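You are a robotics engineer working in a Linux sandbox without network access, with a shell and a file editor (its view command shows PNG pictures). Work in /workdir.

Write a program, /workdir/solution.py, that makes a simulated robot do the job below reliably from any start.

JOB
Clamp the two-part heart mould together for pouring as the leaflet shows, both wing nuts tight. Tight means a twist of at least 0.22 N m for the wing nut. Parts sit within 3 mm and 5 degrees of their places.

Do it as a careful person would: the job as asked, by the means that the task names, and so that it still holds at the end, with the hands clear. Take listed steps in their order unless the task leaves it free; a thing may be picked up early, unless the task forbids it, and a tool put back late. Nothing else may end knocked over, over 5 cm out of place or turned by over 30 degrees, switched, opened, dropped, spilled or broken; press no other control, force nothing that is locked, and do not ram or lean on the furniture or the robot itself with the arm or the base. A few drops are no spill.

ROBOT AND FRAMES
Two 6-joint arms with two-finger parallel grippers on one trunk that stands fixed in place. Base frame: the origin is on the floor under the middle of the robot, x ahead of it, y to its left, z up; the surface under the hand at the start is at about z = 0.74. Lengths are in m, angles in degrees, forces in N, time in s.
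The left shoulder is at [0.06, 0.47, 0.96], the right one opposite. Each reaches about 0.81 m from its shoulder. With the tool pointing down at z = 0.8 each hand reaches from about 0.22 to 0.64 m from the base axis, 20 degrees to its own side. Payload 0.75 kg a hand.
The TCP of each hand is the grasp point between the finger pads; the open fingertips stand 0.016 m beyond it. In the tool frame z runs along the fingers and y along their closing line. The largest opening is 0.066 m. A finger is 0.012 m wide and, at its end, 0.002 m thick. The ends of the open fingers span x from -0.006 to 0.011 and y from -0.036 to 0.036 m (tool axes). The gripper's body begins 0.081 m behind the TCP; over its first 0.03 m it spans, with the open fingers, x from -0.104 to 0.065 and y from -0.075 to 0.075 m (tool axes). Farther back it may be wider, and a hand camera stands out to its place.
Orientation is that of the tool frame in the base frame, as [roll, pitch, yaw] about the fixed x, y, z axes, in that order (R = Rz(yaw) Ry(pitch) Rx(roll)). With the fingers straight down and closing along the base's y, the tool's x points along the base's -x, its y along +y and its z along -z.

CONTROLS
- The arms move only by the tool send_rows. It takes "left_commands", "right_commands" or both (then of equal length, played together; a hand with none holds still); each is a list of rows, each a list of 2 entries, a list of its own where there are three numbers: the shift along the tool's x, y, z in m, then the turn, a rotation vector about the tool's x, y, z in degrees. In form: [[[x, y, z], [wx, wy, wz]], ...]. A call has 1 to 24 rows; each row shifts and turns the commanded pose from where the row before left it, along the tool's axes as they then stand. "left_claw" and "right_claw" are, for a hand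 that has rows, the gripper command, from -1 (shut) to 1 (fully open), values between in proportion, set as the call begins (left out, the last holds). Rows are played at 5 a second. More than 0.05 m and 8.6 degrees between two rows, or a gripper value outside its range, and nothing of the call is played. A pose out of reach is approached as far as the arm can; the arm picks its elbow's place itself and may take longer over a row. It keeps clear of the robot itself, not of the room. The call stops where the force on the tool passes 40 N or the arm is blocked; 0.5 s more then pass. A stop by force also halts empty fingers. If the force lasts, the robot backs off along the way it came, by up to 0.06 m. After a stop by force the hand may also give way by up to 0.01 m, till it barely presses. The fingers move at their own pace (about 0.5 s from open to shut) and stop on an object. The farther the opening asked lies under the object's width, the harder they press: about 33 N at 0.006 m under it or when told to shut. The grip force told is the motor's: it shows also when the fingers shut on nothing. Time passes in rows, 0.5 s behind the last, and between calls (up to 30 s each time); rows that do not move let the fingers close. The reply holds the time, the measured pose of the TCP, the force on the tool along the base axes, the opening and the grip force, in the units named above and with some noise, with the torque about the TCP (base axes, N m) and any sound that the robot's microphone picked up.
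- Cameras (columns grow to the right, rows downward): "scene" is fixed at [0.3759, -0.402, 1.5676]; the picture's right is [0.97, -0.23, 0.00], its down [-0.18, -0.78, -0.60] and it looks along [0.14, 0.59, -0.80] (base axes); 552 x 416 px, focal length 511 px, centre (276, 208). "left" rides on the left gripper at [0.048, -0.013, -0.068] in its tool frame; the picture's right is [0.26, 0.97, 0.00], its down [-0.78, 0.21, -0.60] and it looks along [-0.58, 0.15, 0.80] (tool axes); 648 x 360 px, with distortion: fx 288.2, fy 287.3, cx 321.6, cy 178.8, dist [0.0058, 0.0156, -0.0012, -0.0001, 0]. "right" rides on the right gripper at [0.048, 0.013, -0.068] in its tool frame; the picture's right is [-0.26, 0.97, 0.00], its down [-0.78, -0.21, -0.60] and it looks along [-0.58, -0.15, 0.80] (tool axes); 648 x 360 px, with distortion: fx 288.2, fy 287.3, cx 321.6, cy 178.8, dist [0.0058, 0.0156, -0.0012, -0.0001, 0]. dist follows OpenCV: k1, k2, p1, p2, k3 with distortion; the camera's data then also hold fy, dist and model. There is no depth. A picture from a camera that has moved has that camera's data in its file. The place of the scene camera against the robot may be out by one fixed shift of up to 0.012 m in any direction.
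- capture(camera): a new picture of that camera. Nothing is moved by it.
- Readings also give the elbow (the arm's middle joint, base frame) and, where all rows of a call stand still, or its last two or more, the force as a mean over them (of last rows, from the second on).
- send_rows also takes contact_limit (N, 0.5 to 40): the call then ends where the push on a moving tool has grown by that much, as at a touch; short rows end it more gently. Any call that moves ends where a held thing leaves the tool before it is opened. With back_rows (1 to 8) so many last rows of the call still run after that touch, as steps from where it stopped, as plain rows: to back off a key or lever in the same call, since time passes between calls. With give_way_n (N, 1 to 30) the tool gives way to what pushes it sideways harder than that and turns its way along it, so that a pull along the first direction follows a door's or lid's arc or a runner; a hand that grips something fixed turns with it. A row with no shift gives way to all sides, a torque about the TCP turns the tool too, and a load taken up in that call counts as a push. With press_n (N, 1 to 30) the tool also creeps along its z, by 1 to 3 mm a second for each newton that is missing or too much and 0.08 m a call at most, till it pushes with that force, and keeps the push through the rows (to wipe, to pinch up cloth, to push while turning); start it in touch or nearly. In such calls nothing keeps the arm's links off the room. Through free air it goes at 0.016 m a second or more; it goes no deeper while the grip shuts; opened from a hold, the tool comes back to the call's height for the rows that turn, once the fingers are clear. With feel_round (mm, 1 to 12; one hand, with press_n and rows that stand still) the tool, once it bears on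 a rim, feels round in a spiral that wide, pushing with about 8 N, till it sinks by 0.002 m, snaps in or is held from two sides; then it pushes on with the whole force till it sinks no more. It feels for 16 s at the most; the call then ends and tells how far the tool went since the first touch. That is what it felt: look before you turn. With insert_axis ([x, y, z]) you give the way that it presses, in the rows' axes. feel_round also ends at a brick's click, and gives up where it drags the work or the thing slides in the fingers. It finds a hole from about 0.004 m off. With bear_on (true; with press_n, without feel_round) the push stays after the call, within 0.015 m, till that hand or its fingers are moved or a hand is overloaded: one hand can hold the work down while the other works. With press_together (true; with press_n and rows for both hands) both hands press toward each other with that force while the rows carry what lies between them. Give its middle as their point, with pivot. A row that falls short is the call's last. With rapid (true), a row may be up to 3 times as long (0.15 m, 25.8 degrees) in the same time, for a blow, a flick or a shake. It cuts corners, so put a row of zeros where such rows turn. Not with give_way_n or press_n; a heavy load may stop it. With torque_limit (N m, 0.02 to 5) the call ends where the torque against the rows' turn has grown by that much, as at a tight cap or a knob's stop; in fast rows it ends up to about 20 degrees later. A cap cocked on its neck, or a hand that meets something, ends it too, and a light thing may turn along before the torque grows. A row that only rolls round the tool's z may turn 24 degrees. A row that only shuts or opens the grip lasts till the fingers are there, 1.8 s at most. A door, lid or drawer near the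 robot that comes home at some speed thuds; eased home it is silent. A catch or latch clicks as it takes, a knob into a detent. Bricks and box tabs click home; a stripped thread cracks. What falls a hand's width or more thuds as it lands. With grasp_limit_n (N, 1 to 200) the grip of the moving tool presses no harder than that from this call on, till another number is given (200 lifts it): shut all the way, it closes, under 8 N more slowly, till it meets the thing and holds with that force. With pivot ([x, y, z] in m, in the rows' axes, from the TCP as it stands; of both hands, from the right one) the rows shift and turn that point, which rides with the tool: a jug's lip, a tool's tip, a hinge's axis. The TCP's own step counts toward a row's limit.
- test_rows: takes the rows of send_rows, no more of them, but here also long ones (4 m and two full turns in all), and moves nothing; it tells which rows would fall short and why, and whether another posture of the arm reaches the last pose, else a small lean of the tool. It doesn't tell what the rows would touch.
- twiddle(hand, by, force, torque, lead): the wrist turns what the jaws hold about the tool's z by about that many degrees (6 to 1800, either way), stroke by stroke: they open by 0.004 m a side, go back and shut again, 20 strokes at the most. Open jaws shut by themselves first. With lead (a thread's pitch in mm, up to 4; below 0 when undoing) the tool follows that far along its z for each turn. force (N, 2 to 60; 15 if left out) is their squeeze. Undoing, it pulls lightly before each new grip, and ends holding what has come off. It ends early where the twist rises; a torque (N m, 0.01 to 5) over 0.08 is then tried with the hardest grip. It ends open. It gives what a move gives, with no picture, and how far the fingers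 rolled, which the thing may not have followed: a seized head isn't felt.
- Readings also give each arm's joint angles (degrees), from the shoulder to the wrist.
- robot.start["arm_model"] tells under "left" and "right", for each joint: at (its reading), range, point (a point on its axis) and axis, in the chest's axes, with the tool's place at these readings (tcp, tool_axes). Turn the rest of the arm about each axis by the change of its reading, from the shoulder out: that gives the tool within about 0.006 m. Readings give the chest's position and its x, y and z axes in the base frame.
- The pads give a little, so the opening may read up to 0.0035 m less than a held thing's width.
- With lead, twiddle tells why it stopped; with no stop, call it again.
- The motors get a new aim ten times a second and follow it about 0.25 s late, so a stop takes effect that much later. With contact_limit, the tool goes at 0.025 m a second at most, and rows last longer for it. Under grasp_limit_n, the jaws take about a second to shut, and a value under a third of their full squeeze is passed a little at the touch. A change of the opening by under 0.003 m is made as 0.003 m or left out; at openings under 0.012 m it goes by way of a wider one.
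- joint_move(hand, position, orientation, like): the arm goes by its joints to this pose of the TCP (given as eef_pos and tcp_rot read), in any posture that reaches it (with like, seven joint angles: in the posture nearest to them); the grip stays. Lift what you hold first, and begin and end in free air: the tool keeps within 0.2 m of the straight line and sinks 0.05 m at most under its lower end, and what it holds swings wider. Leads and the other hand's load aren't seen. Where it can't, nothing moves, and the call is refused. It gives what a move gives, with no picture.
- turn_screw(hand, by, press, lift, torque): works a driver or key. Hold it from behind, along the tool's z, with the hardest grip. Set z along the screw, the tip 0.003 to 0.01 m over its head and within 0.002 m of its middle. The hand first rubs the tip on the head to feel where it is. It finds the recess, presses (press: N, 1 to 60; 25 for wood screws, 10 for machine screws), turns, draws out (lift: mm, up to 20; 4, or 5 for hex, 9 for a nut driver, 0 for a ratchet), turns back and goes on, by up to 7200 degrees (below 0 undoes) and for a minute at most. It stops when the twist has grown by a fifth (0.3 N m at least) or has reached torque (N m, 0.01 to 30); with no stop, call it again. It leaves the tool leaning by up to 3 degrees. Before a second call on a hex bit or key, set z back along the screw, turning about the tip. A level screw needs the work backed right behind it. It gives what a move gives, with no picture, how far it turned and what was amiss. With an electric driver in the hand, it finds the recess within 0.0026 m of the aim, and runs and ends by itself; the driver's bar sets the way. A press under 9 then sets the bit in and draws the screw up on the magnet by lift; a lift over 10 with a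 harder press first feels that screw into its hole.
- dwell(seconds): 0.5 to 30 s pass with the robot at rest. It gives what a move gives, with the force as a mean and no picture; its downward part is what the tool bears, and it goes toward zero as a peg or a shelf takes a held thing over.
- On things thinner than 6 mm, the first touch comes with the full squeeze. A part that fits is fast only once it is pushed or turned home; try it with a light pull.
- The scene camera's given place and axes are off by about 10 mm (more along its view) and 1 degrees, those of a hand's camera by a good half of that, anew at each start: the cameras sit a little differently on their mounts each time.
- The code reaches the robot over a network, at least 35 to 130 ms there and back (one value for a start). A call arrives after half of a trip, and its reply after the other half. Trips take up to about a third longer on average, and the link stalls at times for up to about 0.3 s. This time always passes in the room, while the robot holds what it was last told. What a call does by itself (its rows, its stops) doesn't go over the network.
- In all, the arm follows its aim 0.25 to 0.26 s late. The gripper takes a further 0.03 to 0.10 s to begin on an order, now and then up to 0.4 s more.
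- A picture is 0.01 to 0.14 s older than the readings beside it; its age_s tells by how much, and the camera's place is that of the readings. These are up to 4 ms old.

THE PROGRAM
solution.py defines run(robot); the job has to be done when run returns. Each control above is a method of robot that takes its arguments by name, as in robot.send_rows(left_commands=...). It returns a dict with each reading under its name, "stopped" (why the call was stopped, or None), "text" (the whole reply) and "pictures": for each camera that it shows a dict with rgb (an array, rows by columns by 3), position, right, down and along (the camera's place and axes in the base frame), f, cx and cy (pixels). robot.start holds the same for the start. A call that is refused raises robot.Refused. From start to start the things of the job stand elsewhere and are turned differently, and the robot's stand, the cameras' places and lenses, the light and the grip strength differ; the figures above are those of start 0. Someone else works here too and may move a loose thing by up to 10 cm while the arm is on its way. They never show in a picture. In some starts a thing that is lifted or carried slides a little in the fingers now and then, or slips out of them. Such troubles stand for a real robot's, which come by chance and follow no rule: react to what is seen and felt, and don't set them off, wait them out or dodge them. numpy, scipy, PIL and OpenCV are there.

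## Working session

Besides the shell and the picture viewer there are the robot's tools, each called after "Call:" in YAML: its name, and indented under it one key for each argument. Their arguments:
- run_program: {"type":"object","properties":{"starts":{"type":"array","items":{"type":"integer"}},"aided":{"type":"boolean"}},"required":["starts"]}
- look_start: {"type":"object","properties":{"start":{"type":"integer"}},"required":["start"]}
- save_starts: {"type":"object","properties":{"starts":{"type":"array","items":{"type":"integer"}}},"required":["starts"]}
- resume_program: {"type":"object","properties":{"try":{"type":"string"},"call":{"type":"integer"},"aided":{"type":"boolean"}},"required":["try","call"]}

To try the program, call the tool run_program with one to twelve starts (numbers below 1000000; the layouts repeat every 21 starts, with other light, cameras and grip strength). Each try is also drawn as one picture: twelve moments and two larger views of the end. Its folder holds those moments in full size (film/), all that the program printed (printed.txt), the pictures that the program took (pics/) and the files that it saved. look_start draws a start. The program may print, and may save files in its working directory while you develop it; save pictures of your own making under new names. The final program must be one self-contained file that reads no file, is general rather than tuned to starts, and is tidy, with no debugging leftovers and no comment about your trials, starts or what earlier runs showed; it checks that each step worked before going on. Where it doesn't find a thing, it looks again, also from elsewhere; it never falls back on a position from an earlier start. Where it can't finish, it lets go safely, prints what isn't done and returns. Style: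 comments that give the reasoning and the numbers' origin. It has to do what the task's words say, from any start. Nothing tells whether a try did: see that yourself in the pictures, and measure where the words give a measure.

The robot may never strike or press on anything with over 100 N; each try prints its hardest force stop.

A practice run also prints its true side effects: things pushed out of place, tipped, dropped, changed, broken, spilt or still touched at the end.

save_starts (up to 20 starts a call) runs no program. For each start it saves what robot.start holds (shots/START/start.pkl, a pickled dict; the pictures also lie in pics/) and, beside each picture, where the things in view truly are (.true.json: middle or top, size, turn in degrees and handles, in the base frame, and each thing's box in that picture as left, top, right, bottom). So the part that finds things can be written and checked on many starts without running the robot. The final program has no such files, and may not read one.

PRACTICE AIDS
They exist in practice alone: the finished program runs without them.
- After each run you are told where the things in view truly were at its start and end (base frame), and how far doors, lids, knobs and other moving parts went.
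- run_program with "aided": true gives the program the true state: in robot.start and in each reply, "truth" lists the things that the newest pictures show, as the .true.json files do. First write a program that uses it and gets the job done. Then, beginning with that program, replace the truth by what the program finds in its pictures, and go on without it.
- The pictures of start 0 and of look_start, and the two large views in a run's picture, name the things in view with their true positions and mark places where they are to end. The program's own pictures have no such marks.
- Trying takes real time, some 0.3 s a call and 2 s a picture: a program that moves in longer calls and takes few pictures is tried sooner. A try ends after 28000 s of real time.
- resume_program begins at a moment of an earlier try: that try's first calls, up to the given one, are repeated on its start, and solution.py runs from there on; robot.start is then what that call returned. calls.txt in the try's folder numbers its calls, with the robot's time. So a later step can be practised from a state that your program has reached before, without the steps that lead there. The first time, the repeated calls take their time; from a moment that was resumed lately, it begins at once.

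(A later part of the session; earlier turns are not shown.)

Call:
run_program:
  starts: [105,106,107,108,110,111,113,114,115,117,119,125]
  aided: true

```text
start 105: the program ran to its end; ended at 1082 s after 870 calls; force stops 0; side effects: none; picture: runs/036_start105/film.png
truly, at the start (base frame, m): clamp base middle [0.487, 0.135, 0.774], turned -87.0 degrees; pink mould half middle [0.378, 0.087, 0.75], turned 82.0 degrees; core pin middle [0.553, -0.101, 0.765], turned -107.0 degrees; core pin middle [0.541, -0.139, 0.765], turned -107.0 degrees; blue mould half middle [0.559, 0.323, 0.749], turned 8.0 degrees; clamp bar middle [0.589, 0.068, 0.756], turned -93.0 degrees; pouring funnel middle [0.425, -0.075, 0.765], turned 125.0 degrees; wing nut middle [0.352, -0.027, 0.748], turned -154.0 degrees; wing nut middle [0.645, -0.175, 0.748], turned 172.0 degrees; parts block middle [0.54, -0.144, 0.75], turned -107.0 degrees; clamp bar rest middle [0.589, 0.068, 0.746], turned -93.0 degrees
truly, at the end (base frame, m): clamp base middle [0.485, 0.135, 0.774], turned -88.0 degrees; pink mould half middle [0.485, 0.134, 0.762], turned 92.0 degrees; blue mould half middle [0.486, 0.135, 0.781], turned -88.0 degrees; clamp bar middle [0.485, 0.136, 0.794], turned -88.0 degrees; pouring funnel middle [0.486, 0.135, 0.805], turned 98.0 degrees; wing nut middle [0.487, 0.057, 0.808], turned -9.0 degrees; wing nut middle [0.482, 0.213, 0.808], turned 150.0 degrees

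start 106: the program ran to its end; ended at 943 s after 736 calls; force stops 0; side effects: none; picture: runs/036_start106/film.png
truly, at the start (base frame, m): clamp base middle [0.341, 0.02, 0.774], turned 141.0 degrees; pink mould half middle [0.339, 0.224, 0.75], turned 92.0 degrees; core pin middle [0.536, -0.204, 0.765], turned -126.0 degrees; blue mould half middle [0.567, 0.227, 0.749], turned -99.0 degrees; clamp bar middle [0.617, -0.018, 0.756], turned -66.0 degrees; pouring funnel middle [0.512, -0.371, 0.765], turned 27.0 degrees; wing nut middle [0.522, 0.123, 0.748], turned 12.0 degrees; wing nut middle [0.298, -0.332, 0.748], turned 161.0 degrees; parts block middle [0.533, -0.208, 0.75], turned -126.0 degrees
truly, at the end (base frame, m): clamp base middle [0.341, 0.02, 0.774], turned 141.0 degrees; pink mould half middle [0.342, 0.019, 0.762], turned -39.0 degrees; blue mould half middle [0.343, 0.018, 0.781], turned -39.0 degrees; clamp bar middle [0.341, 0.02, 0.794], turned 141.0 degrees; pouring funnel middle [0.512, -0.371, 0.765], turned 27.0 degrees; wing nut middle [0.512, 0.052, 0.747], turned -29.0 degrees; parts block middle [0.533, -0.208, 0.75], turned -126.0 degrees; clamp bar rest middle [0.623, -0.017, 0.746], turned -65.0 degrees; cottage roof slab middle [0.514, 0.433, 0.754], turned 90.0 degrees; cottage ridge beam middle [0.514, 0.36, 0.746], turned -90.0 degrees; cottage roof slab middle [0.514, 0.512, 0.754], turned -90.0 degrees; heart mould leaflet middle [0.816, 0.041, 0.873], turned -85.0 degrees; cottage base middle [0.519, 0.647, 0.752], turned -90.0 degrees

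start 107: the program ran to its end; ended at 1460 s after 1402 calls; force stops 0; side effects: hm funnel is still touched; picture: runs/036_start107/film.png
truly, at the start (base frame, m): clamp base middle [0.436, -0.011, 0.774], turned 83.0 degrees; pink mould half middle [0.456, 0.248, 0.75], turned 79.0 degrees; core pin middle [0.579, -0.12, 0.765], turned -91.0 degrees; core pin middle [0.578, -0.16, 0.765], turned -91.0 degrees; blue mould half middle [0.608, 0.273, 0.749], turned 77.0 degrees; clamp bar middle [0.577, 0.028, 0.756], turned -116.0 degrees; pouring funnel middle [0.441, -0.223, 0.765], turned 131.0 degrees; wing nut middle [0.503, -0.336, 0.748], turned 156.0 degrees; wing nut middle [0.284, -0.036, 0.748], turned -170.0 degrees; parts block middle [0.578, -0.165, 0.75], turned -91.0 degrees; clamp bar rest middle [0.577, 0.028, 0.746], turned -116.0 degrees; cottage ridge beam middle [0.514, 0.41, 0.746], turned -90.0 degrees
truly, at the end (base frame, m): clamp base middle [0.432, -0.015, 0.774], turned 82.0 degrees; pink mould half middle [0.432, -0.016, 0.762], turned -98.0 degrees; blue mould half middle [0.432, -0.015, 0.781], turned 82.0 degrees; clamp bar middle [0.432, -0.014, 0.794], turned -98.0 degrees; pouring funnel middle [0.437, -0.012, 0.823], turned 6.0 degrees; wing nut middle [0.442, 0.062, 0.808], turned -46.0 degrees; wing nut middle [0.421, -0.092, 0.808], turned 82.0 degrees; clamp bar rest middle [0.577, 0.028, 0.746], turned -116.0 degrees; parts block middle [0.579, -0.165, 0.75], turned -91.0 degrees; cottage ridge beam middle [0.514, 0.41, 0.746], turned -90.0 degrees; cottage roof slab middle [0.514, 0.483, 0.754], turned 90.0 degrees; heart mould leaflet middle [0.801, 0.1, 0.873], turned -83.0 degrees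; cottage roof slab middle [0.514, 0.562, 0.754], turned -90.0 degrees

start 108: the program ran to its end; ended at 1012 s after 922 calls; force stops 0; side effects: none; picture: runs/036_start108/film.png
truly, at the start (base frame, m): clamp base middle [0.517, -0.01, 0.774], turned -98.0 degrees; pink mould half middle [0.462, 0.203, 0.75], turned -45.0 degrees; core pin middle [0.527, -0.202, 0.765], turned -100.0 degrees; core pin middle [0.521, -0.242, 0.765], turned -100.0 degrees; blue mould half middle [0.631, 0.205, 0.749], turned -57.0 degrees; clamp bar middle [0.639, -0.15, 0.756], turned -100.0 degrees; pouring funnel middle [0.409, -0.296, 0.765], turned -106.0 degrees; wing nut middle [0.347, -0.038, 0.748], turned -55.0 degrees; wing nut middle [0.349, -0.163, 0.748], turned 63.0 degrees; parts block middle [0.52, -0.247, 0.75], turned -100.0 degrees; clamp bar rest middle [0.639, -0.15, 0.746], turned -100.0 degrees
truly, at the end (base frame, m): clamp base middle [0.518, -0.012, 0.774], turned -99.0 degrees; pink mould half middle [0.518, -0.012, 0.762], turned 81.0 degrees; blue mould half middle [0.518, -0.011, 0.781], turned 81.0 degrees; clamp bar middle [0.518, -0.012, 0.794], turned -99.0 degrees; pouring funnel middle [0.518, -0.011, 0.805], turned 120.0 degrees; wing nut middle [0.506, -0.089, 0.808], turned 101.0 degrees; wing nut middle [0.53, 0.065, 0.808], turned -72.0 degrees; cottage roof slab middle [0.514, 0.383, 0.754], turned 90.0 degrees; cottage ridge beam middle [0.514, 0.31, 0.746], turned -90.0 degrees; parts block middle [0.517, -0.247, 0.75], turned -99.0 degrees

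start 110: the program ran to its end; ended at 911 s after 755 calls; force stops 0; side effects: none; picture: runs/036_start110/film.png
truly, at the start (base frame, m): clamp base middle [0.404, 0.005, 0.774], turned 32.0 degrees; pink mould half middle [0.316, 0.217, 0.75], turned 80.0 degrees; core pin middle [0.562, -0.143, 0.765], turned -102.0 degrees; core pin middle [0.554, -0.182, 0.765], turned -102.0 degrees; blue mould half middle [0.446, 0.295, 0.749], turned 67.0 degrees; clamp bar middle [0.594, 0.045, 0.756], turned -93.0 degrees; pouring funnel middle [0.289, -0.246, 0.765], turned 37.0 degrees; wing nut middle [0.635, -0.105, 0.748], turned 95.0 degrees; wing nut middle [0.571, -0.324, 0.748], turned 21.0 degrees; parts block middle [0.553, -0.187, 0.75], turned -102.0 degrees; clamp bar rest middle [0.594, 0.045, 0.746], turned -93.0 degrees
truly, at the end (base frame, m): clamp base middle [0.403, 0.006, 0.774], turned 31.0 degrees; pink mould half middle [0.404, 0.006, 0.762], turned -149.0 degrees; blue mould half middle [0.404, 0.006, 0.781], turned -149.0 degrees; clamp bar middle [0.404, 0.007, 0.794], turned -149.0 degrees; pouring funnel middle [0.404, 0.007, 0.805], turned 177.0 degrees; wing nut middle [0.336, -0.034, 0.808], turned -114.0 degrees; wing nut middle [0.47, 0.046, 0.808], turned 152.0 degrees; cottage ridge beam middle [0.514, 0.411, 0.746], turned -90.0 degrees; cottage roof slab middle [0.514, 0.483, 0.754], turned 90.0 degrees; cottage roof slab middle [0.514, 0.563, 0.754], turned -90.0 degrees

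start 111: the program ran to its end; ended at 829 s after 677 calls; force stops 0; side effects: none; picture: runs/036_start111/film.png
truly, at the start (base frame, m): clamp base middle [0.408, -0.009, 0.774], turned -117.0 degrees; pink mould half middle [0.388, 0.301, 0.75], turned 177.0 degrees; core pin middle [0.572, -0.135, 0.765], turned -91.0 degrees; core pin middle [0.572, -0.175, 0.765], turned -91.0 degrees; blue mould half middle [0.528, 0.208, 0.749], turned 13.0 degrees; clamp bar middle [0.585, 0.039, 0.756], turned -60.0 degrees; pouring funnel middle [0.651, -0.238, 0.765], turned -10.0 degrees; wing nut middle [0.466, -0.212, 0.748], turned 143.0 degrees; wing nut middle [0.441, -0.268, 0.748], turned 30.0 degrees; clamp bar rest middle [0.585, 0.039, 0.746], turned -60.0 degrees; parts block middle [0.572, -0.18, 0.75], turned -91.0 degrees; cottage ridge beam middle [0.514, 0.41, 0.746], turned -90.0 degrees
truly, at the end (base frame, m): clamp base middle [0.408, -0.009, 0.774], turned -118.0 degrees; pink mould half middle [0.408, -0.009, 0.762], turned -118.0 degrees; blue mould half middle [0.408, -0.008, 0.781], turned -117.0 degrees; clamp bar middle [0.408, -0.009, 0.794], turned -118.0 degrees; pouring funnel middle [0.408, -0.008, 0.805], turned 37.0 degrees; wing nut middle [0.371, -0.078, 0.808], turned 102.0 degrees; wing nut middle [0.444, 0.06, 0.808], turned 172.0 degrees; cottage ridge beam middle [0.514, 0.41, 0.746], turned -90.0 degrees; cottage roof slab middle [0.514, 0.483, 0.754], turned 90.0 degrees; cottage roof heart middle [0.649, 0.422, 0.764], turned -90.0 degrees

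start 113: the program ran to its end; ended at 830 s after 665 calls; force stops 0; side effects: none; picture: runs/036_start113/film.png
truly, at the start (base frame, m): clamp base middle [0.426, -0.04, 0.774], turned 153.0 degrees; pink mould half middle [0.415, 0.114, 0.75], turned 166.0 degrees; core pin middle [0.579, -0.137, 0.765], turned -90.0 degrees; core pin middle [0.579, -0.177, 0.765], turned -90.0 degrees; blue mould half middle [0.578, 0.226, 0.749], turned 20.0 degrees; clamp bar middle [0.601, 0.068, 0.756], turned -94.0 degrees; pouring funnel middle [0.329, -0.248, 0.765], turned 82.0 degrees; wing nut middle [0.507, -0.243, 0.748], turned 73.0 degrees; wing nut middle [0.656, -0.195, 0.748], turned -44.0 degrees; parts block middle [0.579, -0.182, 0.75], turned -90.0 degrees
truly, at the end (base frame, m): clamp base middle [0.425, -0.04, 0.774], turned 153.0 degrees; pink mould half middle [0.426, -0.04, 0.762], turned 153.0 degrees; blue mould half middle [0.426, -0.039, 0.781], turned -27.0 degrees; clamp bar middle [0.426, -0.039, 0.794], turned 153.0 degrees; pouring funnel middle [0.426, -0.039, 0.805], turned -35.0 degrees; wing nut middle [0.356, -0.005, 0.808], turned 96.0 degrees; wing nut middle [0.495, -0.075, 0.808], turned 124.0 degrees; cottage ridge beam middle [0.514, 0.41, 0.746], turned -90.0 degrees; cottage roof slab middle [0.514, 0.483, 0.754], turned 90.0 degrees

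start 114: the program ran to its end; ended at 912 s after 757 calls; force stops 0; side effects: none; picture: runs/036_start114/film.png
truly, at the start (base frame, m): clamp base middle [0.366, -0.091, 0.774], turned 55.0 degrees; pink mould half middle [0.451, 0.281, 0.75], turned 9.0 degrees; core pin middle [0.584, -0.073, 0.765], turned -93.0 degrees; core pin middle [0.582, -0.113, 0.765], turned -93.0 degrees; blue mould half middle [0.622, 0.274, 0.749], turned -175.0 degrees; clamp bar middle [0.533, 0.12, 0.756], turned -88.0 degrees; pouring funnel middle [0.511, -0.255, 0.765], turned 106.0 degrees; wing nut middle [0.369, 0.172, 0.748], turned 20.0 degrees; wing nut middle [0.506, -0.022, 0.748], turned -4.0 degrees; clamp bar rest middle [0.533, 0.12, 0.746], turned -88.0 degrees; parts block middle [0.582, -0.118, 0.75], turned -93.0 degrees
truly, at the end (base frame, m): clamp base middle [0.366, -0.092, 0.774], turned 54.0 degrees; pink mould half middle [0.366, -0.092, 0.762], turned 54.0 degrees; blue mould half middle [0.365, -0.091, 0.781], turned 54.0 degrees; clamp bar middle [0.365, -0.093, 0.794], turned -125.0 degrees; pouring funnel middle [0.366, -0.092, 0.805], turned -43.0 degrees; wing nut middle [0.411, -0.029, 0.808], turned 103.0 degrees; wing nut middle [0.32, -0.156, 0.808], turned -35.0 degrees; cottage ridge beam middle [0.514, 0.46, 0.746], turned -90.0 degrees

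start 115: the program ran to its end; ended at 825 s after 673 calls; force stops 0; side effects: none; picture: runs/036_start115/film.png
truly, at the start (base frame, m): clamp base middle [0.335, 0.02, 0.774], turned 94.0 degrees; pink mould half middle [0.392, 0.24, 0.75], turned 77.0 degrees; core pin middle [0.563, -0.148, 0.765], turned -86.0 degrees; core pin middle [0.566, -0.188, 0.765], turned -86.0 degrees; blue mould half middle [0.561, 0.213, 0.749], turned -141.0 degrees; clamp bar middle [0.541, 0.026, 0.756], turned -116.0 degrees; pouring funnel middle [0.665, -0.174, 0.765], turned -120.0 degrees; wing nut middle [0.463, -0.233, 0.748], turned 49.0 degrees; wing nut middle [0.376, -0.15, 0.748], turned 73.0 degrees; clamp bar rest middle [0.541, 0.026, 0.746], turned -116.0 degrees; parts block middle [0.566, -0.193, 0.75], turned -86.0 degrees; cottage ridge beam middle [0.514, 0.41, 0.746], turned -90.0 degrees
truly, at the end (base frame, m): clamp base middle [0.334, 0.021, 0.774], turned 93.0 degrees; pink mould half middle [0.334, 0.021, 0.762], turned -87.0 degrees; blue mould half middle [0.335, 0.021, 0.781], turned 93.0 degrees; clamp bar middle [0.334, 0.022, 0.794], turned -87.0 degrees; pouring funnel middle [0.335, 0.021, 0.805], turned -108.0 degrees; wing nut middle [0.329, 0.099, 0.808], turned 125.0 degrees; wing nut middle [0.338, -0.057, 0.808], turned 62.0 degrees; cottage ridge beam middle [0.514, 0.41, 0.746], turned -90.0 degrees; cottage roof slab middle [0.514, 0.483, 0.754], turned 90.0 degrees; cottage roof slab middle [0.514, 0.562, 0.754], turned -90.0 degrees

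start 117: the program ran to its end; ended at 801 s after 797 calls; force stops 0; side effects: none; picture: runs/036_start117/film.png
truly, at the start (base frame, m): clamp base middle [0.444, 0.002, 0.774], turned -10.0 degrees; pink mould half middle [0.416, 0.188, 0.75], turned 6.0 degrees; core pin middle [0.528, -0.299, 0.765], turned -89.0 degrees; core pin middle [0.529, -0.339, 0.765], turned -89.0 degrees; blue mould half middle [0.582, 0.202, 0.749], turned 55.0 degrees; clamp bar middle [0.623, -0.04, 0.756], turned -89.0 degrees; pouring funnel middle [0.423, -0.135, 0.765], turned -25.0 degrees; wing nut middle [0.281, -0.255, 0.748], turned -139.0 degrees; wing nut middle [0.558, -0.146, 0.748], turned 2.0 degrees; parts block middle [0.529, -0.344, 0.75], turned -89.0 degrees; clamp bar rest middle [0.623, -0.04, 0.746], turned -89.0 degrees
truly, at the end (base frame, m): clamp base middle [0.43, 0.012, 0.774], turned -7.0 degrees; pink mould half middle [0.43, 0.012, 0.762], turned 173.0 degrees; blue mould half middle [0.43, 0.012, 0.781], turned -7.0 degrees; clamp bar middle [0.43, 0.008, 0.802], turned 176.0 degrees; pouring funnel middle [0.423, -0.135, 0.765], turned -25.0 degrees; wing nut middle [0.508, 0.003, 0.816], turned 90.0 degrees; wing nut middle [0.558, -0.146, 0.748], turned 2.0 degrees; cottage roof slab middle [0.514, 0.463, 0.754], turned -90.0 degrees; cottage roof slab middle [0.514, 0.383, 0.754], turned 90.0 degrees; parts block middle [0.528, -0.345, 0.75], turned -90.0 degrees; cottage ridge beam middle [0.514, 0.311, 0.746], turned -90.0 degrees; cottage base middle [0.519, 0.598, 0.752], turned -90.0 degrees
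UNFINISHED can't find base

start 119: the program ran to its end; ended at 160 s after 139 calls; force stops 0; side effects: none; picture: runs/036_start119/film.png
truly, at the start (base frame, m): clamp base middle [0.429, 0.015, 0.774], turned 142.0 degrees; pink mould half middle [0.439, 0.228, 0.75], turned 42.0 degrees; core pin middle [0.633, -0.181, 0.765], turned -95.0 degrees; core pin middle [0.629, -0.22, 0.765], turned -95.0 degrees; blue mould half middle [0.598, 0.239, 0.749], turned 85.0 degrees; clamp bar middle [0.618, 0.02, 0.756], turned -69.0 degrees; pouring funnel middle [0.452, -0.275, 0.765], turned 13.0 degrees; wing nut middle [0.526, -0.221, 0.748], turned 55.0 degrees; wing nut middle [0.408, -0.173, 0.748], turned 25.0 degrees; clamp bar rest middle [0.618, 0.02, 0.746], turned -69.0 degrees; cottage ridge beam middle [0.514, 0.36, 0.746], turned -90.0 degrees; parts block middle [0.629, -0.225, 0.75], turned -95.0 degrees
truly, at the end (base frame, m): clamp base middle [0.429, 0.015, 0.774], turned 142.0 degrees; pink mould half middle [0.439, 0.228, 0.75], turned 42.0 degrees; core pin middle [0.633, -0.181, 0.765], turned -95.0 degrees; core pin middle [0.629, -0.22, 0.765], turned -95.0 degrees; blue mould half middle [0.598, 0.239, 0.749], turned 85.0 degrees; clamp bar middle [0.618, 0.02, 0.756], turned -69.0 degrees; pouring funnel middle [0.452, -0.275, 0.765], turned 13.0 degrees; wing nut middle [0.526, -0.221, 0.748], turned 55.0 degrees; wing nut middle [0.408, -0.173, 0.748], turned 25.0 degrees; cottage roof slab middle [0.514, 0.433, 0.754], turned 90.0 degrees; cottage ridge beam middle [0.514, 0.36, 0.746], turned -90.0 degrees; cottage roof slab middle [0.514, 0.512, 0.754], turned -90.0 degrees; cottage base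 middle [0.519, 0.647, 0.752], turned -90.0 degrees
UNFINISHED can't find pin 1, pin 2

start 125: the program ran to its end; ended at 844 s after 684 calls; force stops 0; side effects: none; picture: runs/036_start125/film.png
truly, at the start (base frame, m): clamp base middle [0.418, 0.067, 0.774], turned 60.0 degrees; pink mould half middle [0.418, 0.302, 0.75], turned -68.0 degrees; core pin middle [0.551, -0.105, 0.765], turned -97.0 degrees; core pin middle [0.547, -0.145, 0.765], turned -97.0 degrees; blue mould half middle [0.579, 0.308, 0.749], turned 138.0 degrees; clamp bar middle [0.595, 0.101, 0.756], turned -108.0 degrees; pouring funnel middle [0.744, -0.299, 0.765], turned -36.0 degrees; wing nut middle [0.547, -0.263, 0.748], turned -151.0 degrees; wing nut middle [0.41, -0.088, 0.748], turned -124.0 degrees; parts block middle [0.546, -0.15, 0.75], turned -97.0 degrees; clamp bar rest middle [0.595, 0.101, 0.746], turned -108.0 degrees; cottage ridge beam middle [0.514, 0.41, 0.746], turned -90.0 degrees; cottage roof slab middle [0.514, 0.483, 0.754], turned 90.0 degrees; cottage roof heart middle [0.649, 0.422, 0.764], turned -90.0 degrees
truly, at the end (base frame, m): clamp base middle [0.417, 0.068, 0.774], turned 61.0 degrees; pink mould half middle [0.417, 0.067, 0.762], turned 61.0 degrees; blue mould half middle [0.419, 0.068, 0.781], turned 60.0 degrees; clamp bar middle [0.418, 0.068, 0.794], turned 61.0 degrees; pouring funnel middle [0.419, 0.068, 0.805], turned 19.0 degrees; wing nut middle [0.455, 0.136, 0.808], turned 31.0 degrees; wing nut middle [0.379, 0.0, 0.808], turned 86.0 degrees; cottage ridge beam middle [0.514, 0.41, 0.746], turned -90.0 degrees; cottage roof slab middle [0.514, 0.483, 0.754], turned 90.0 degrees; cottage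 roof slab middle [0.514, 0.562, 0.754], turned -90.0 degrees
```

```bash
cd /workdir/dev; cp -r src src_036; cat > tr.sh <<'E'
#!/bin/bash
for d in /workdir/runs/$1_start*; do echo "## $(basename $d)"; grep -E "TROUBLE|END|Error|UNFIN|passed|heard" $d/out.txt | cut -c1-90 | sed 's/TROUBLE//' | tr '\n' ';' | tr -s ' '; echo; done
E
chmod +x tr.sh; ./tr.sh 036
```

```text
## 036_start105
 558 nut 2 slipped out; 868 END t=1081.9 real=2249;
## 036_start106
 442 nut 2 does not show; 448 nut 2 is not where it was; 451 nut 2 is out of reach; 458 nut 2 is out of reach; 548 nut 2 is out of reach; 553 nut 2 is out of reach; 642 nut 2 is out of reach; 647 nut 2 is out of reach; 736 nut 2 is out of reach; 736 END t=942.4 real=1640;
## 036_start107
 713 funnel does not go in; 823 funnel does not go in; 970 funnel does not go in;1084 funnel does not go in;1227 funnel does not go in;1311 funnel has shifted in the fingers;1402 END t=1459.6 real=4552;
## 036_start108
 919 END t=1011.7 real=2159;
## 036_start110
 754 END t=910.7 real=1897;
## 036_start111
 675 END t=829.4 real=1825;
## 036_start113
 232 bar slipped out; 665 END t=830.2 real=1753;
## 036_start114
 230 blue slipped out; 757 END t=911.6 real=1903;
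## 036_start115
 673 END t=825.0 real=1937;
## 036_start117
 168 blue does not show; 347 missed nut 1; 389 nut 1 has shifted in the fingers; 391 nut 1 slipped out; 414 nut 1 is out of reach; 513 bar slipped out; 642 bar slipped out; 793 UNFINISHED can't find base; 794 END t=801.3 real=1817;
## 036_start119
 138 UNFINISHED can't find pin 1, pin 2; 139 END t=160.1 real=241;
## 036_start125
 684 END t=844.1 real=1822;
```

```bash
cd /workdir/dev; p(){ echo "## $1"; awk -v a=$2 -v b=$3 '$1>=a && $1<=b' /workdir/runs/036_start$1/out.txt | grep -v -E "align|travel" | cut -c1-170; }; p 107 575 715; python3 ins2.py 036 funnel | cut -c1-130
```

```text
## 107
 575   advance [(0.6, -0.1, 28.8), (-0.6, 0.1, 17.2), (-0.3, -0.0, 4.7), (-0.0, 0.4, -0.6)]
 578   see l base:0.66/27[-0.9  0.1 -0.3  0.8  0.1] pink!:0.07/71 nut 2:0.75/98[-2.2  0.7 -0.8  0.1  0.6]
 578 stroke -15 gap -0.54 [ 0.08  0.79 -0.9 ]
 579   rolled True 12.6 0.2 0.0215 [-0.06, 0.03, 0.0]
 580 STOP stopped in row 10 (left hand): the torque grew by the amount asked; the commanded pose is now the measured one
 580   rolled False 33.4 0.0 0.0222 [-0.04, -0.03, 0.03]
 581   step 38 2.7 0.0228 [-0.07, -0.02, 0.45]
 582   step 43 3.2 0.0233 [0.15, 0.13, 0.48]
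 583   step 48 4.4 0.0239 [0.07, 0.08, 0.68]
 584 STOP stopped (left hand): the held thing left the tool; the commanded pose is now the measured one
 588 ===== set the funnel in t=759.9 real=1731
 588 route funnel right 1.1 False [-1. -0. 54.] 15.0
 593   see r pink!:0.00/34 bar:0.83/105[-1.4 -0.3 -0.3  0.7  0. ] funnel:0.95/182[-1.2  0.1 -0.1  0.   0.1]
 596   see r bar:0.82/27[-1.4 -0.3 -0.2  0.7  0.1] funnel:0.95/184[-1.2  0.  -0.1  0.   0.1]
 597   advance [(-0.0, -0.4, -0.6)]
 600   advance [(2.7, -1.0, 8.8), (0.7, -0.3, 3.2), (-0.3, -0.2, -0.1)]
 601 width 0.0458
 605   see r bar:0.87/30[-1.4 -0.3 -0.2  0.7  0.1] funnel^:0.92/139[-0.5 -0.4  0.5  0.   0.3]
 605 destination [ 0.43 -0.01  0.78] True
 610   see r bar:0.87/50[-1.5 -0.2 -0.2  0.7  0.1] funnel^:0.79/139[-2.  -0.2  1.4  0.   0.2]
 611   advance [(1.0, 0.4, -0.7)]
 613   see r bar:0.81/40[-1.5 -0.2 -0.2  0.7  0.1] funnel^:0.81/139[-1.5  0.   1.   0.   0.1]
 614   advance [(1.0, -0.1, 0.6)]
 618   advance [(0.2, 0.6, 19.7), (-0.1, 0.6, 15.0), (0.2, 0.4, 14.5)]
 619   feel [-0.41  0.37] [-0.02  0.27 10.91] 1.2
 620   feel [ 0.07 -0.77] [-0.22 -0.61 10.12] 1.3
 621   feel [0.58 0.76] [ 0.39 -0.25 10.  ] 1.9
 622   feel [-1.08 -0.19] [ 0.36 -0.36 10.06] 2.8
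 623   feel [ 1.04 -0.66] [ 0.53 -0.32 10.06] 3.1
 624   feel [-0.35  1.3 ] [0.97 0.13 9.9 ] 3.5
 625   feel [-0.67 -1.29] [-0.66 -1.12  9.91] 3.5
 626   feel [1.46 0.53] [1.17 0.92 9.76] 3.5
 627   feel [-1.53  0.63] [ 0.07 -0.09  9.85] 3.5
 628   feel [ 0.74 -1.58] [ 0.09 -0.35  9.96] 3.5
 629   feel [0.55 1.74] [0.95 0.69 9.52] 3.5
 630   feel [-1.65 -0.96] [ 0.04 -0.32  9.31] 3.5
 631   feel [ 1.94 -0.42] [0.84 0.43 8.49] 3.5
 632   feel [-1.18  1.68] [0.57 0.52 8.24] 3.5
 635   see r pink!:0.43/36 bar:0.89/41[-1.5  0.8 -0.2  0.7  0.1] funnel^:0.82/126[-1.7  0.6  1.3  0.   0. ]
 635 left 8.2 proud 8.7
 638   advance [(0.3, 0.9, 0.0)]
 640   see r blue!:0.00/60 bar!:0.03/41 funnel^:0.80/140[-1.4  0.4  1.   0.  -0.6]
 642   advance [(0.2, 0.4, 1.6), (0.1, 0.0, -2.0)]
 643   advance [(2.8, 2.7, 22.5)]
 644   feel [-0.41  0.37] [ 0.78  1.55 18.51] 2.0
 645   feel [ 0.07 -0.77] [-0.39 -0.24 18.53] 2.2
 646   feel [0.58 0.76] [ 1.76  1.09 18.59] 1.6
 647   feel [-1.08 -0.19] [ 0.27  0.75 18.38] 2.6
 648   feel [ 1.04 -0.66] [-0.67 -0.53 18.81] 3.1
 649   feel [-0.35  1.3 ] [ 1.45  4.22 19.03] 1.2
 650   feel [-0.67 -1.29] [ 1.36  1.26 18.34] 3.1
 651   feel [1.46 0.53] [ 0.34 -0.82 18.46] 2.4
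 652   feel [-1.53  0.63] [-0.07 -0.94 18.33] 3.5
 653   feel [ 0.74 -1.58] [ 0.27 -0.76 18.75] 3.5
 654   feel [0.55 1.74] [ 3.13  3.13 18.65] 2.5
 655   feel [-1.65 -0.96] [-1.17 -0.36 18.48] 3.0
 656   feel [ 1.94 -0.42] [ 3.89  0.58 18.62] 1.8
 657   feel [-1.18  1.68] [ 2.17  0.83 18.07] 3.5
 660   see r blue!:0.00/60 bar!:0.06/39 funnel^:0.76/140[-1.9  0.4 -0.1  0.   0.3]
 660 left 18.1 proud 18.2
 663   advance [(0.7, 1.3, 1.9)]
 665   see r blue!:0.01/60 bar!:0.04/45 funnel^:0.81/140[-2.   1.2  0.7  0.   0.4]
 667   advance [(1.0, -0.0, 3.7), (-0.5, -0.3, -2.3)]
 669   advance [(1.1, 1.4, 21.5), (1.0, 1.3, 21.5)]
 670   feel [-0.41  0.37] [ 0.36  0.92 18.01] 1.6
 671   feel [ 0.07 -0.77] [ 0.19  0.59 18.12] 2.4
 672   feel [0.58 0.76] [ 2.87  2.71 18.39] 0.7
 673   feel [-1.08 -0.19] [ 0.78  0.61 18.02] 1.8
 674   feel [ 1.04 -0.66] [ 0.19 -0.2  18.03] 2.2
 675   feel [-0.35  1.3 ] [ 0.17  0.16 18.21] 3.0
 676   feel [-0.67 -1.29] [-0.93 -1.28 18.23] 2.9
 677   feel [1.46 0.53] [ 1.32  1.32 18.  ] 2.7
 678   feel [-1.53  0.63] [-0.89  0.04 17.79] 3.0
 679   feel [ 0.74 -1.58] [-1.39 -0.65 18.04] 3.5
 680   feel [0.55 1.74] [ 2.29  2.74 17.96] 2.4
 681   feel [-1.65 -0.96] [-0.47 -0.39 17.99] 3.1
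 682   feel [ 1.94 -0.42] [ 2.53  0.81 17.87] 2.8
 683   feel [-1.18  1.68] [ 2.02  1.   17.72] 3.5
 686   see r pink!:0.00/31 blue!:0.00/61 bar!:0.00/57 funnel^:0.69/139[-1.5  1.5 -0.6  0.  -0.8]
 686 left 17.7 proud 17.7
 689   advance [(0.2, -0.3, -2.0)]
 691   upset funnel
 691   see r blue!:0.00/61 bar!:0.02/42 funnel^:0.83/140[-2.   0.2  1.   0.   0.4]
 692   advance [(0.1, -0.1, -1.5)]
 694   advance [(1.3, 1.5, 22.3), (1.3, 1.6, 22.3)]
 695   feel [-0.41  0.37] [ 0.91  1.33 18.81] 2.0
 696   feel [ 0.07 -0.77] [-0.09 -0.1  18.73] 2.3
 697   feel [0.58 0.76] [ 1.3   3.72 18.8 ] 0.7
 698   feel [-1.08 -0.19] [ 0.14  1.61 18.32] 2.0
 699   feel [ 1.04 -0.66] [ 0.12 -0.43 18.56] 2.3
 700   feel [-0.35  1.3 ] [ 0.66  0.6  18.73] 2.9
 701   feel [-0.67 -1.29] [-1.7  -2.55 18.38] 1.9
 702   feel [1.46 0.53] [ 2.38  2.18 18.7 ] 0.8
 703   feel [-1.53  0.63] [ 1.09  1.33 18.21] 2.4
 704   feel [ 0.74 -1.58] [-0.04 -1.05 18.55] 2.7
 705   feel [0.55 1.74] [ 1.28  2.52 18.7 ] 2.1
 706   feel [-1.65 -0.96] [-0.48 -0.14 18.23] 2.9
 707   feel [ 1.94 -0.42] [ 3.37 -0.17 18.91] 2.1
 708   feel [-1.18  1.68] [ 2.95 -0.14 18.36] 3.5
 711   see r blue!:0.00/60 bar!:0.04/37 funnel^:0.83/140[-1.7  0.1  0.2  0.   0.4]
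 711 left 18.4 proud 18.5
 713 TROUBLE funnel does not go in
 715 destination [ 0.43 -0.01  0.78] True
105 funnel 858 left 0.1 proud -0.3 | true [0.1 2.  0. ] 1
105 funnel 867 placed? funnel True [ 0.06 -1.24 -0.09  0.13  0.13 -0.07] | true [0. 1. 0.] 0
107 funnel 635 left 8.2 proud 8.7 | true [-0.9 -1.1  7. ] 1
107 funnel 660 left 18.1 proud 18.2 | true [ 5.8 -5.2 18. ] 0
107 funnel 686 left 17.7 proud 17.7 | true [ 3.7 -4.5 18. ] 1
107 funnel 711 left 18.4 proud 18.5 | true [ 4.8 -5.4 18. ] 0
107 funnel 741 left 17.7 proud 18.3 | true [ 4.7 -4.4 18. ] 2
107 funnel 768 left 18.1 proud 18.2 | true [ 4.9 -6.4 18. ] 1
107 funnel 794 left 17.7 proud 18.2 | true [ 4.5 -3.4 17. ] 1
107 funnel 821 left 18.4 proud 18.6 | true [ 3.9 -6.5 18. ] 0
107 funnel 885 left 17.0 proud 17.7 | true [ 4.7 -4.4 18. ] 0
107 funnel 913 left 16.5 proud 18.7 | true [ 5.8 -5.2 18. ] 0
107 funnel 938 left 18.1 proud 18.5 | true [ 3.7 -4.5 18. ] 0
107 funnel 968 left 17.2 proud 18.3 | true [ 5.8 -5.2 17. ] 0
107 funnel 1000 left 16.2 proud 18.4 | true [ 5.6 -4.3 18. ] 0
107 funnel 1027 left 16.7 proud 18.4 | true [ 4.5 -3.4 18. ] 1
107 funnel 1053 left 16.0 proud 18.4 | true [ 3.7 -4.5 18. ] 6
107 funnel 1082 left 17.2 proud 17.6 | true [ 3.2 -1.6 17. ] 5
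107 funnel 1147 left 17.7 proud 18.6 | true [ 5.5 -3.3 18. ] 2
107 funnel 1172 left 18.1 proud 18.6 | true [ 4.7 -4.4 18. ] 0
107 funnel 1198 left 16.9 proud 18.6 | true [ 5.6 -4.3 18. ] 0
107 funnel 1225 left 17.3 proud 18.4 | true [ 4.7 -4.4 18. ] 5
107 funnel 1257 left 17.2 proud 17.6 | true [ 4.7 -4.4 17. ] 1
107 funnel 1283 left 16.8 proud 18.7 | true [ 4.7 -4.4 18. ] 0
107 funnel 1374 left 16.7 proud 18.3 | true [ 5.8 -5.2 17. ] 1
108 funnel 909 left 0.7 proud 0.4 | true [-1.  -0.2  0. ] 2
108 funnel 918 placed? funnel True [ 1.26 -0.45  0.33  0.06  0.11 -0.04] | true [-1.  -0.2  0. ] 0
110 funnel 742 left -0.2 proud 0.1 | true [1.4 0.3 0. ] 0
110 funnel 753 placed? funnel True [ 0.05 -0.1   0.39 -0.03  0.08  0.01] | true [1.4 0.3 0. ] 0
111 funnel 663 left 0.5 proud 0.5 | true [-0.9 -0.5  0. ] 0
111 funnel 674 placed? funnel True [ 0.41 -0.01  0.4  -0.08  0.08 -0.01] | true [-0.9 -0.5  0. ] 0
113 funnel 655 left -0.3 proud 0.2 | true [ 0.  -2.2  0. ] 0
113 funnel 664 placed? funnel True [-0.81 -0.88  0.38  0.15 -0.16  0.04] | true [-0.4 -1.3  0. ] 0
114 funnel 747 left 0.4 proud 0.4 | true [0.8 0.6 0. ] 0
114 funnel 756 placed? funnel True [ 0.06  0.09  0.55  0.06 -0.07 -0.01] | true [0. 0. 0.] 0
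115 funnel 637 left 8.4 proud 9.6 | true [ 0.9 -2.   9. ] 4
115 funnel 662 left -0.6 proud 0.2 | true [-0.1 -1.   0. ] 0
115 funnel 672 placed? funnel True [-0.33 -1.47  0.36 -0.05  0.06  0.04] | true [-0.1 -1.   0. ] 0
125 funnel 672 left -0.0 proud 0.3 | true [ 1.  -1.7  0. ] 0
125 funnel 683 placed? funnel True [ 1.38 -0.33 -0.02  0.19  0.07 -0.05] | true [ 1.  -1.7  0. ] 0
```

```bash
cd /workdir/dev; p(){ echo "## $1"; awk -v a=$2 -v b=$3 '$1>=a && $1<=b' /workdir/runs/036_start$1/out.txt | grep -v -E "align|travel" | cut -c1-170; }; p 117 255 520;  python3 ins2.py 036 bar | cut -c1-130
```

```text
## 117
 258   see r bar:0.99/93[ 1.3 -0.6  0.  -0.4  0. ] funnel!:0.00/39
 261   see r bar:0.98/102[ 1.3 -0.5  0.  -0.4  0. ]
 262   advance [(0.8, 0.5, 0.2)]
 265   advance [(3.5, 3.3, 10.5), (1.8, 1.6, 4.9), (-0.0, 0.7, 0.2)]
 266 width 0.0429
 270   see r bar^:0.93/90[ 1.6 -0.3 -0.   0.4  0. ]
 270 destination [0.45 0.   0.79] True
 274   see r base:0.99/15[ 2.8  0.3  0.  -0.3  0. ] bar^:0.86/90[ 3.   0.2  0.7 -0.3 -0.6]
 275   advance [(-0.4, 0.8, -0.9)]
 277   see r base!:0.96/14 bar^:0.88/90[ 2.  -0.3  1.4 -0.3  0. ]
 278   advance [(-0.4, 1.3, 1.3)]
 286   advance [(-0.4, -0.3, 20.9), (0.3, 0.5, 17.6), (0.4, 0.2, 14.4), (0.3, 0.0, 11.7), (0.4, 0.3, 8.0), (0.5, 0.4, 6.8), (0.6, 0.5, 6.9)]
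 287   feel [-0.41  0.37] [0.6  0.5  3.29] 1.6
 288   feel [ 0.07 -0.77] [-1.14 -0.55  2.32] 1.5
 289   feel [0.58 0.76] [0.64 0.72 1.7 ] 1.4
 290   feel [-1.08 -0.19] [0.47 0.62 1.89] 2.5
 291   feel [ 1.04 -0.66] [-0.46 -0.25  2.54] 3.1
 292   feel [-0.35  1.3 ] [0.32 1.05 2.11] 3.2
 295   see r base:0.55/45[ 2.8  0.3  0.  -0.3  0. ] bar^:0.79/87[ 2.4 -0.1  0.2 -0.5  0.6]
 295 left 2.1 proud 3.9
 301   see r base:0.88/61[ 2.8  0.4  0.  -0.3  0. ] bar:0.88/97[ 2.3 -0.  -0.2 -0.3 -0.9]
 301 placed? bar True [-0.39 -0.67  1.29 -0.01  0.15  0.  ]
 301 ===== run the first nut down t=268.2 real=480
 301 route nut 1 right 13.5 False [ 0. 11. 12.] 90.0
 305   see r nut 1:0.87/94[ 0.8  0.4  0.3 -0.4  0. ]
 308   see r block!:0.28/39 nut 1:0.81/123[ 0.8  0.4  0.4 -0.4  0. ]
 309   advance [(0.7, 0.7, 0.3)]
 312   advance [(0.4, 0.6, 10.4), (0.0, -0.8, 3.8), (-0.3, -0.7, -0.4)]
 313 width 0.0377
 317   see r block!:0.00/34 nut 1^:0.83/120[1.2 0.5 0.4 0.3 1.2]
 317 destination [ 0.42 -0.32  0.75] False
 320   see r nut 1^:0.82/111[ 2.3  0.2  0.3 -0.   1.4]
 322   advance [(1.5, 0.3, 11.4), (0.0, -0.1, -0.5)]
 326   advance [(0.4, 0.1, 3.8), (0.6, 0.2, 0.7), (0.7, 0.2, 0.6), (0.8, 0.3, 0.5)]
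 332   see r nut 1:0.91/104[ 0.8  0.2  0.3 -0.5  0.1]
 332 route nut 1 right 9.3 False [ 0. 10. 21.] 45.0
 335   see r nut 1:0.86/95[ 0.9  0.2  0.3 -0.4  0.1]
 338   see r nut 1:0.64/118[ 0.9  0.2  0.3 -0.2  0.1]
 339   advance [(0.4, -0.4, -0.5)]
 342   advance [(3.1, 6.0, 7.0), (1.9, 2.2, 3.0), (0.2, -0.0, 0.5)]
 343 width 0.0
 347 TROUBLE missed nut 1
 353   see r nut 1!:0.04/96
 356   see r nut 1:0.94/95[ 1.  -0.   0.2 -0.5  0.7]
 356 route nut 1 right 10.1 False [ 0. 10. 21.] 45.0
 360   see r base:0.78/114[ 1.9  0.3 -0.  -0.3  0. ] nut 1:0.93/90[ 0.9  0.   0.2 -0.8  0.7]
 363   see r base:0.82/111[ 1.9  0.3 -0.  -0.3  0. ] nut 1:0.90/113[ 0.9 -0.1  0.1 -0.9  0.7]
 364   advance [(0.1, 0.4, -0.0)]
 367   advance [(1.1, -6.6, 7.4), (0.3, -2.7, 3.0), (0.7, -0.3, 0.6)]
 368 width 0.0368
 372   see r base:0.88/61[ 1.9  0.3 -0.  -0.3  0. ] nut 1^:0.80/109[ 0.8 -0.7  0.2 -0.7  0.2]
 372 destination [ 0.52 -0.01  0.81] True
 373 REFUSED it found no way there; nothing moved [  -5.37   30.12  109.6    53.     63.71 -136.35] {'hand': 'right', 'position': [0.5222430008002583, -0.0135449337453909
 377   see r base:0.84/62[ 1.9  0.4 -0.  -0.3  0. ] nut 1^:0.69/83[ 1.5 -0.2  1.4  0.   0.2]
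 378   advance [(0.4, 0.3, -0.1)]
 380   see r base:0.93/71[ 1.9  0.4 -0.1 -0.3  0. ] blue!:0.32/70 nut 1^:0.76/85[ 1.1 -0.7  1.7  0.3 -0.8]
 381   advance [(-0.4, 0.5, 0.1)]
 383   advance [(1.3, 0.9, 9.2), (0.8, 0.6, 9.0)]
 384   feel [-0.41  0.37] [0.71 0.53 5.55] 1.7
 385   feel [ 0.07 -0.77] [-1.09 -1.26  2.16] 1.1
 386   advance [(0.3, 1.4, 5.1)]
 389   see r base!:0.42/41 blue!:0.15/72 nut 1^:0.47/33[ 2.1 -0.7  1.  48.7  4.6]
 389 TROUBLE nut 1 has shifted in the fingers
 391 TROUBLE nut 1 slipped out
 392 REFUSED it found no way there; nothing moved [ 35.2   49.84  65.09  44.18  43.86 113.04] {'hand': 'right', 'position': [0.4735698038667427, -0.012743528177698749, 0.
 392 REFUSED it found no way there; nothing moved [ 35.2   49.84  65.09  44.18  43.86 113.04] {'hand': 'right', 'position': [0.475788789863187, -0.035643809330637044, 0.8
 393 STOP stopped (right hand): the held thing left the tool; the commanded pose is now the measured one
 398   upset bar
 398   see r base!:0.02/100 blue!:0.03/122 bar:0.86/158 funnel:0.97/86
 401   see r base:0.65/50[ 2.9  7.4 -0.1  4.7  0. ] pink!:0.00/25 blue!:0.14/65 bar:0.87/193 block:1.00/75 funnel:0.86/120 nut 2:0.93/31
 404   see r base!:0.50/24 blue!:0.27/21 bar:0.82/66 block:0.99/164 nut 2:0.98/39
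 407   see r pink!:0.01/28 blue!:0.11/79 bar:0.74/79 block:0.99/144 funnel:0.97/141 nut 2:0.97/38
 411   see l base:0.54/50[ 2.9  7.4 -0.1  4.7  0. ] pink!:0.12/25 blue!:0.36/59 bar:0.82/151 funnel:0.82/81
 414   see l base!:0.37/46 blue!:0.21/23 bar:0.68/48 nut 2:0.77/32 nut 1:0.68/28[ 3.1 -7.9 -7.2 -0.2  1.8]
 414 route nut 1 left inf False [ 0.  3. 26.] 0.0
 414 TROUBLE nut 1 is out of reach
 416 route bar left 2.3 False [27.  0. 18.] 15.0
 419   see l base!:0.17/92 pink!:0.00/52 blue!:0.08/73 bar:0.94/111[ 0.7  0.1  0.2 -0.3  0.6]
 423   see l base!:0.17/68 blue!:0.00/58 bar:0.92/126[ 0.7  0.1  0.1 -0.3  0.5]
 426   see l base!:0.16/59 blue!:0.01/53 bar:0.87/131[ 0.7  0.1  0.1 -0.3  0.4]
 427   advance [(0.3, -0.6, 0.6)]
 430   advance [(-1.6, 0.1, 10.3), (0.8, -0.5, 4.9), (0.3, -1.3, 0.3)]
 431 width 0.0432
 435   upset bar
 435   see l base!:0.00/18 bar^:0.85/113[ 0.9  0.2  0.5  0.4 -0.4]
 435 destination [0.45 0.   0.79] True
 439   upset bar
 439   see l base!:0.02/18 bar^:0.86/101[-0.2  1.1  1.1  0.4 -1. ]
 439   advance []
 441   see l base!:0.06/19 bar^:0.86/99[-0.1  1.   1.5  0.4 -0.9]
 443   advance [(-3.2, -2.9, 1.6), (-3.4, -2.9, -0.6)]
 452   advance [(-3.1, -3.0, 22.1), (-3.7, -3.2, 18.3), (-3.6, -3.8, 17.8)]
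 453   feel [-0.41  0.37] [-3.82 -3.34 15.08] 3.5
 454   feel [ 0.07 -0.77] [-3.08 -4.18 20.75] 3.5
 455   feel [0.58 0.76] [-1.53 -2.01 27.06] 3.5
 456   feel [-1.08 -0.19] [-1.42 -1.18 28.01] 3.5
 457   feel [ 1.04 -0.66] [-0.03 -2.88 34.57] 3.5
 458   feel [-0.35  1.3 ] [-0.18  0.55 33.87] 3.5
 459   feel [-0.67 -1.29] [-0.54 -3.38 31.9 ] 2.3
 466   advance [(-0.5, -1.2, 29.7), (-0.9, -2.2, 27.8), (-1.7, -2.8, 25.3), (-2.0, -2.6, 22.7), (-2.5, -2.4, 20.5), (-3.0, -2.6, 18.4), (-2.9, -3.2, 18.2)]
 467   feel [1.46 0.53] [-2.53 -1.83 17.45] 3.5
 468   feel [-1.53  0.63] [-2.1  -1.76 20.37] 3.5
 469   feel [ 0.74 -1.58] [-1.12 -4.55 27.42] 3.5
 470   feel [0.55 1.74] [-0.31 -1.03 30.44] 3.5
 471   feel [-1.65 -0.96] [-1.27  0.78 24.55] 3.5
 475   advance [(-3.0, -1.7, 22.8), (-3.2, -2.9, 19.9), (-3.5, -3.3, 18.4), (-3.2, -3.6, 18.4)]
 476   feel [ 1.94 -0.42] [-2.93 -3.03 17.98] 3.5
 477   feel [-1.18  1.68] [-1.49  2.28 20.89] 3.2
 480   upset bar
 480   see l base!:0.15/50 bar^:0.86/104[ 0.6  1.9  0.1  0.  -0.9]
 480 left 20.9 proud 25.3
 482   advance []
 484   upset bar
 484   see l base:0.49/66[ 7.9 -0.7 -0.1  0.7  0. ] bar^:0.85/112[-0.   1.4  0.8 -0.5 -0.3]
 485   advance [(-2.2, -0.9, -0.3)]
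 500   advance [(-1.2, -1.9, 35.3), (-1.1, -1.9, 32.9), (-1.1, -1.9, 31.0), (-1.3, -2.1, 28.7), (-1.2, -2.1, 25.8), (-1.5, -2.1, 24.4), (-2.1, -1.9, 21.2), (-2.2, -2.5, 1
 501   feel [-0.41  0.37] [-2.33 -1.42 17.43] 2.5
 502   feel [ 0.07 -0.77] [ 0.29 -2.71 29.7 ] 2.7
 503   feel [0.58 0.76] [ 0.32 -0.75 30.37] 3.5
 504   feel [-1.08 -0.19] [-1.9   0.74 20.39] 2.8
 506   advance [(-2.5, -1.0, 19.7), (-2.3, -2.3, 19.5)]
 507   feel [ 1.04 -0.66] [-1.05 -3.37 25.43] 3.5
 508   feel [-0.35  1.3 ] [-0.7   0.7  28.73] 3.5
 509   feel [-0.67 -1.29] [-0.1  -3.68 29.92] 2.1
 510   feel [1.46 0.53] [ 0.72 -1.2  33.9 ] 3.2
 511   feel [-1.53  0.63] [-1.5   0.56 24.02] 3.2
 513 STOP stopped (left hand): the held thing left the tool; the commanded pose is now the measured one
 513 TROUBLE bar slipped out
 520   see r base!:0.16/122 pink!:0.37/70 blue!:0.13/193 funnel:0.80/85 nut 2:0.93/65
105 bar 349 left 0.2 proud 0.9 | true [-1.1 -0.9  0. ] 0
105 bar 355 placed? bar True [ 0.07  0.27  0.97  0.   -0.02 -0.02] | true [-0.1 -1.   0. ] 0
106 bar 287 left 0.2 proud 1.0 | true [ 0.6 -0.8  0. ] 0
106 bar 293 placed? bar True [ 0.73  0.25  0.47 -0.08  0.11 -0.14] | true [0. 0. 0.] 0
107 bar 231 left 0.4 proud 2.0 | true [ 0.1 -1.   0. ] 1
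107 bar 237 placed? bar True [ 0.09 -0.36  0.67  0.03 -0.02  0.19] | true [0. 0. 0.] 0
108 bar 510 left 0.6 proud 1.4 | true [1.  0.1 1. ] 1
108 bar 516 placed? bar True [ 0.01 -0.29  0.96  0.01 -0.03 -0.03] | true [1.  0.1 0. ] 0
110 bar 311 left 0.1 proud 0.5 | true [0. 0. 0.] 0
110 bar 317 placed? bar True [ 0.55  0.39  0.57  0.   -0.05 -0.09] | true [0. 0. 0.] 0
111 bar 273 left 1.2 proud 1.9 | true [-0.5  0.9  0. ] 0
111 bar 279 placed? bar True [ 0.17  0.28  1.23 -0.08 -0.07  0.31] | true [-0.9 -0.5  0. ] 0
113 bar 281 left 0.6 proud 1.4 | true [ 0.5 -0.9  0. ] 0
113 bar 287 placed? bar True [ 0.17 -0.34  0.5  -0.02  0.14 -0.01] | true [ 0.5 -0.9  0. ] 0
114 bar 366 left 0.1 proud 0.7 | true [-0.8 -0.6  0. ] 0
114 bar 372 placed? bar True [-0.74  0.04  0.87 -0.01  0.01  0.17] | true [-0.8 -0.6  0. ] 0
115 bar 239 left 0.7 proud 1.8 | true [0. 0. 0.] 1
115 bar 245 placed? bar True [-0.05 -0.22  0.3  -0.04  0.11  0.18] | true [0. 0. 0.] 0
117 bar 295 left 2.1 proud 3.9 | true [0.8 1.2 1. ] 1
117 bar 301 placed? bar True [-0.39 -0.67  1.29 -0.01  0.15  0.  ] | true [0.8 1.2 1. ] 1
117 bar 480 left 20.9 proud 25.3 | true [ 1.7  1.4 12. ] 11
117 bar 588 left 9.3 proud 17.8 | true [ 0.5 -3.   8. ] 8
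117 bar 612 left 1.2 proud 3.9 | true [ 0.2 -1.   1. ] 3
117 bar 618 placed? bar False [10.43 -2.41  1.86 -1.12  0.96  0.86] | true [ 0.2 -1.   1. ] 1
125 bar 284 left 0.7 proud 0.8 | true [-0.5  0.9  0. ] 0
125 bar 290 placed? bar True [ 0.19 -0.25  0.49  0.01  0.03 -0.11] | true [-0.9 -0.5  0. ] 0
```

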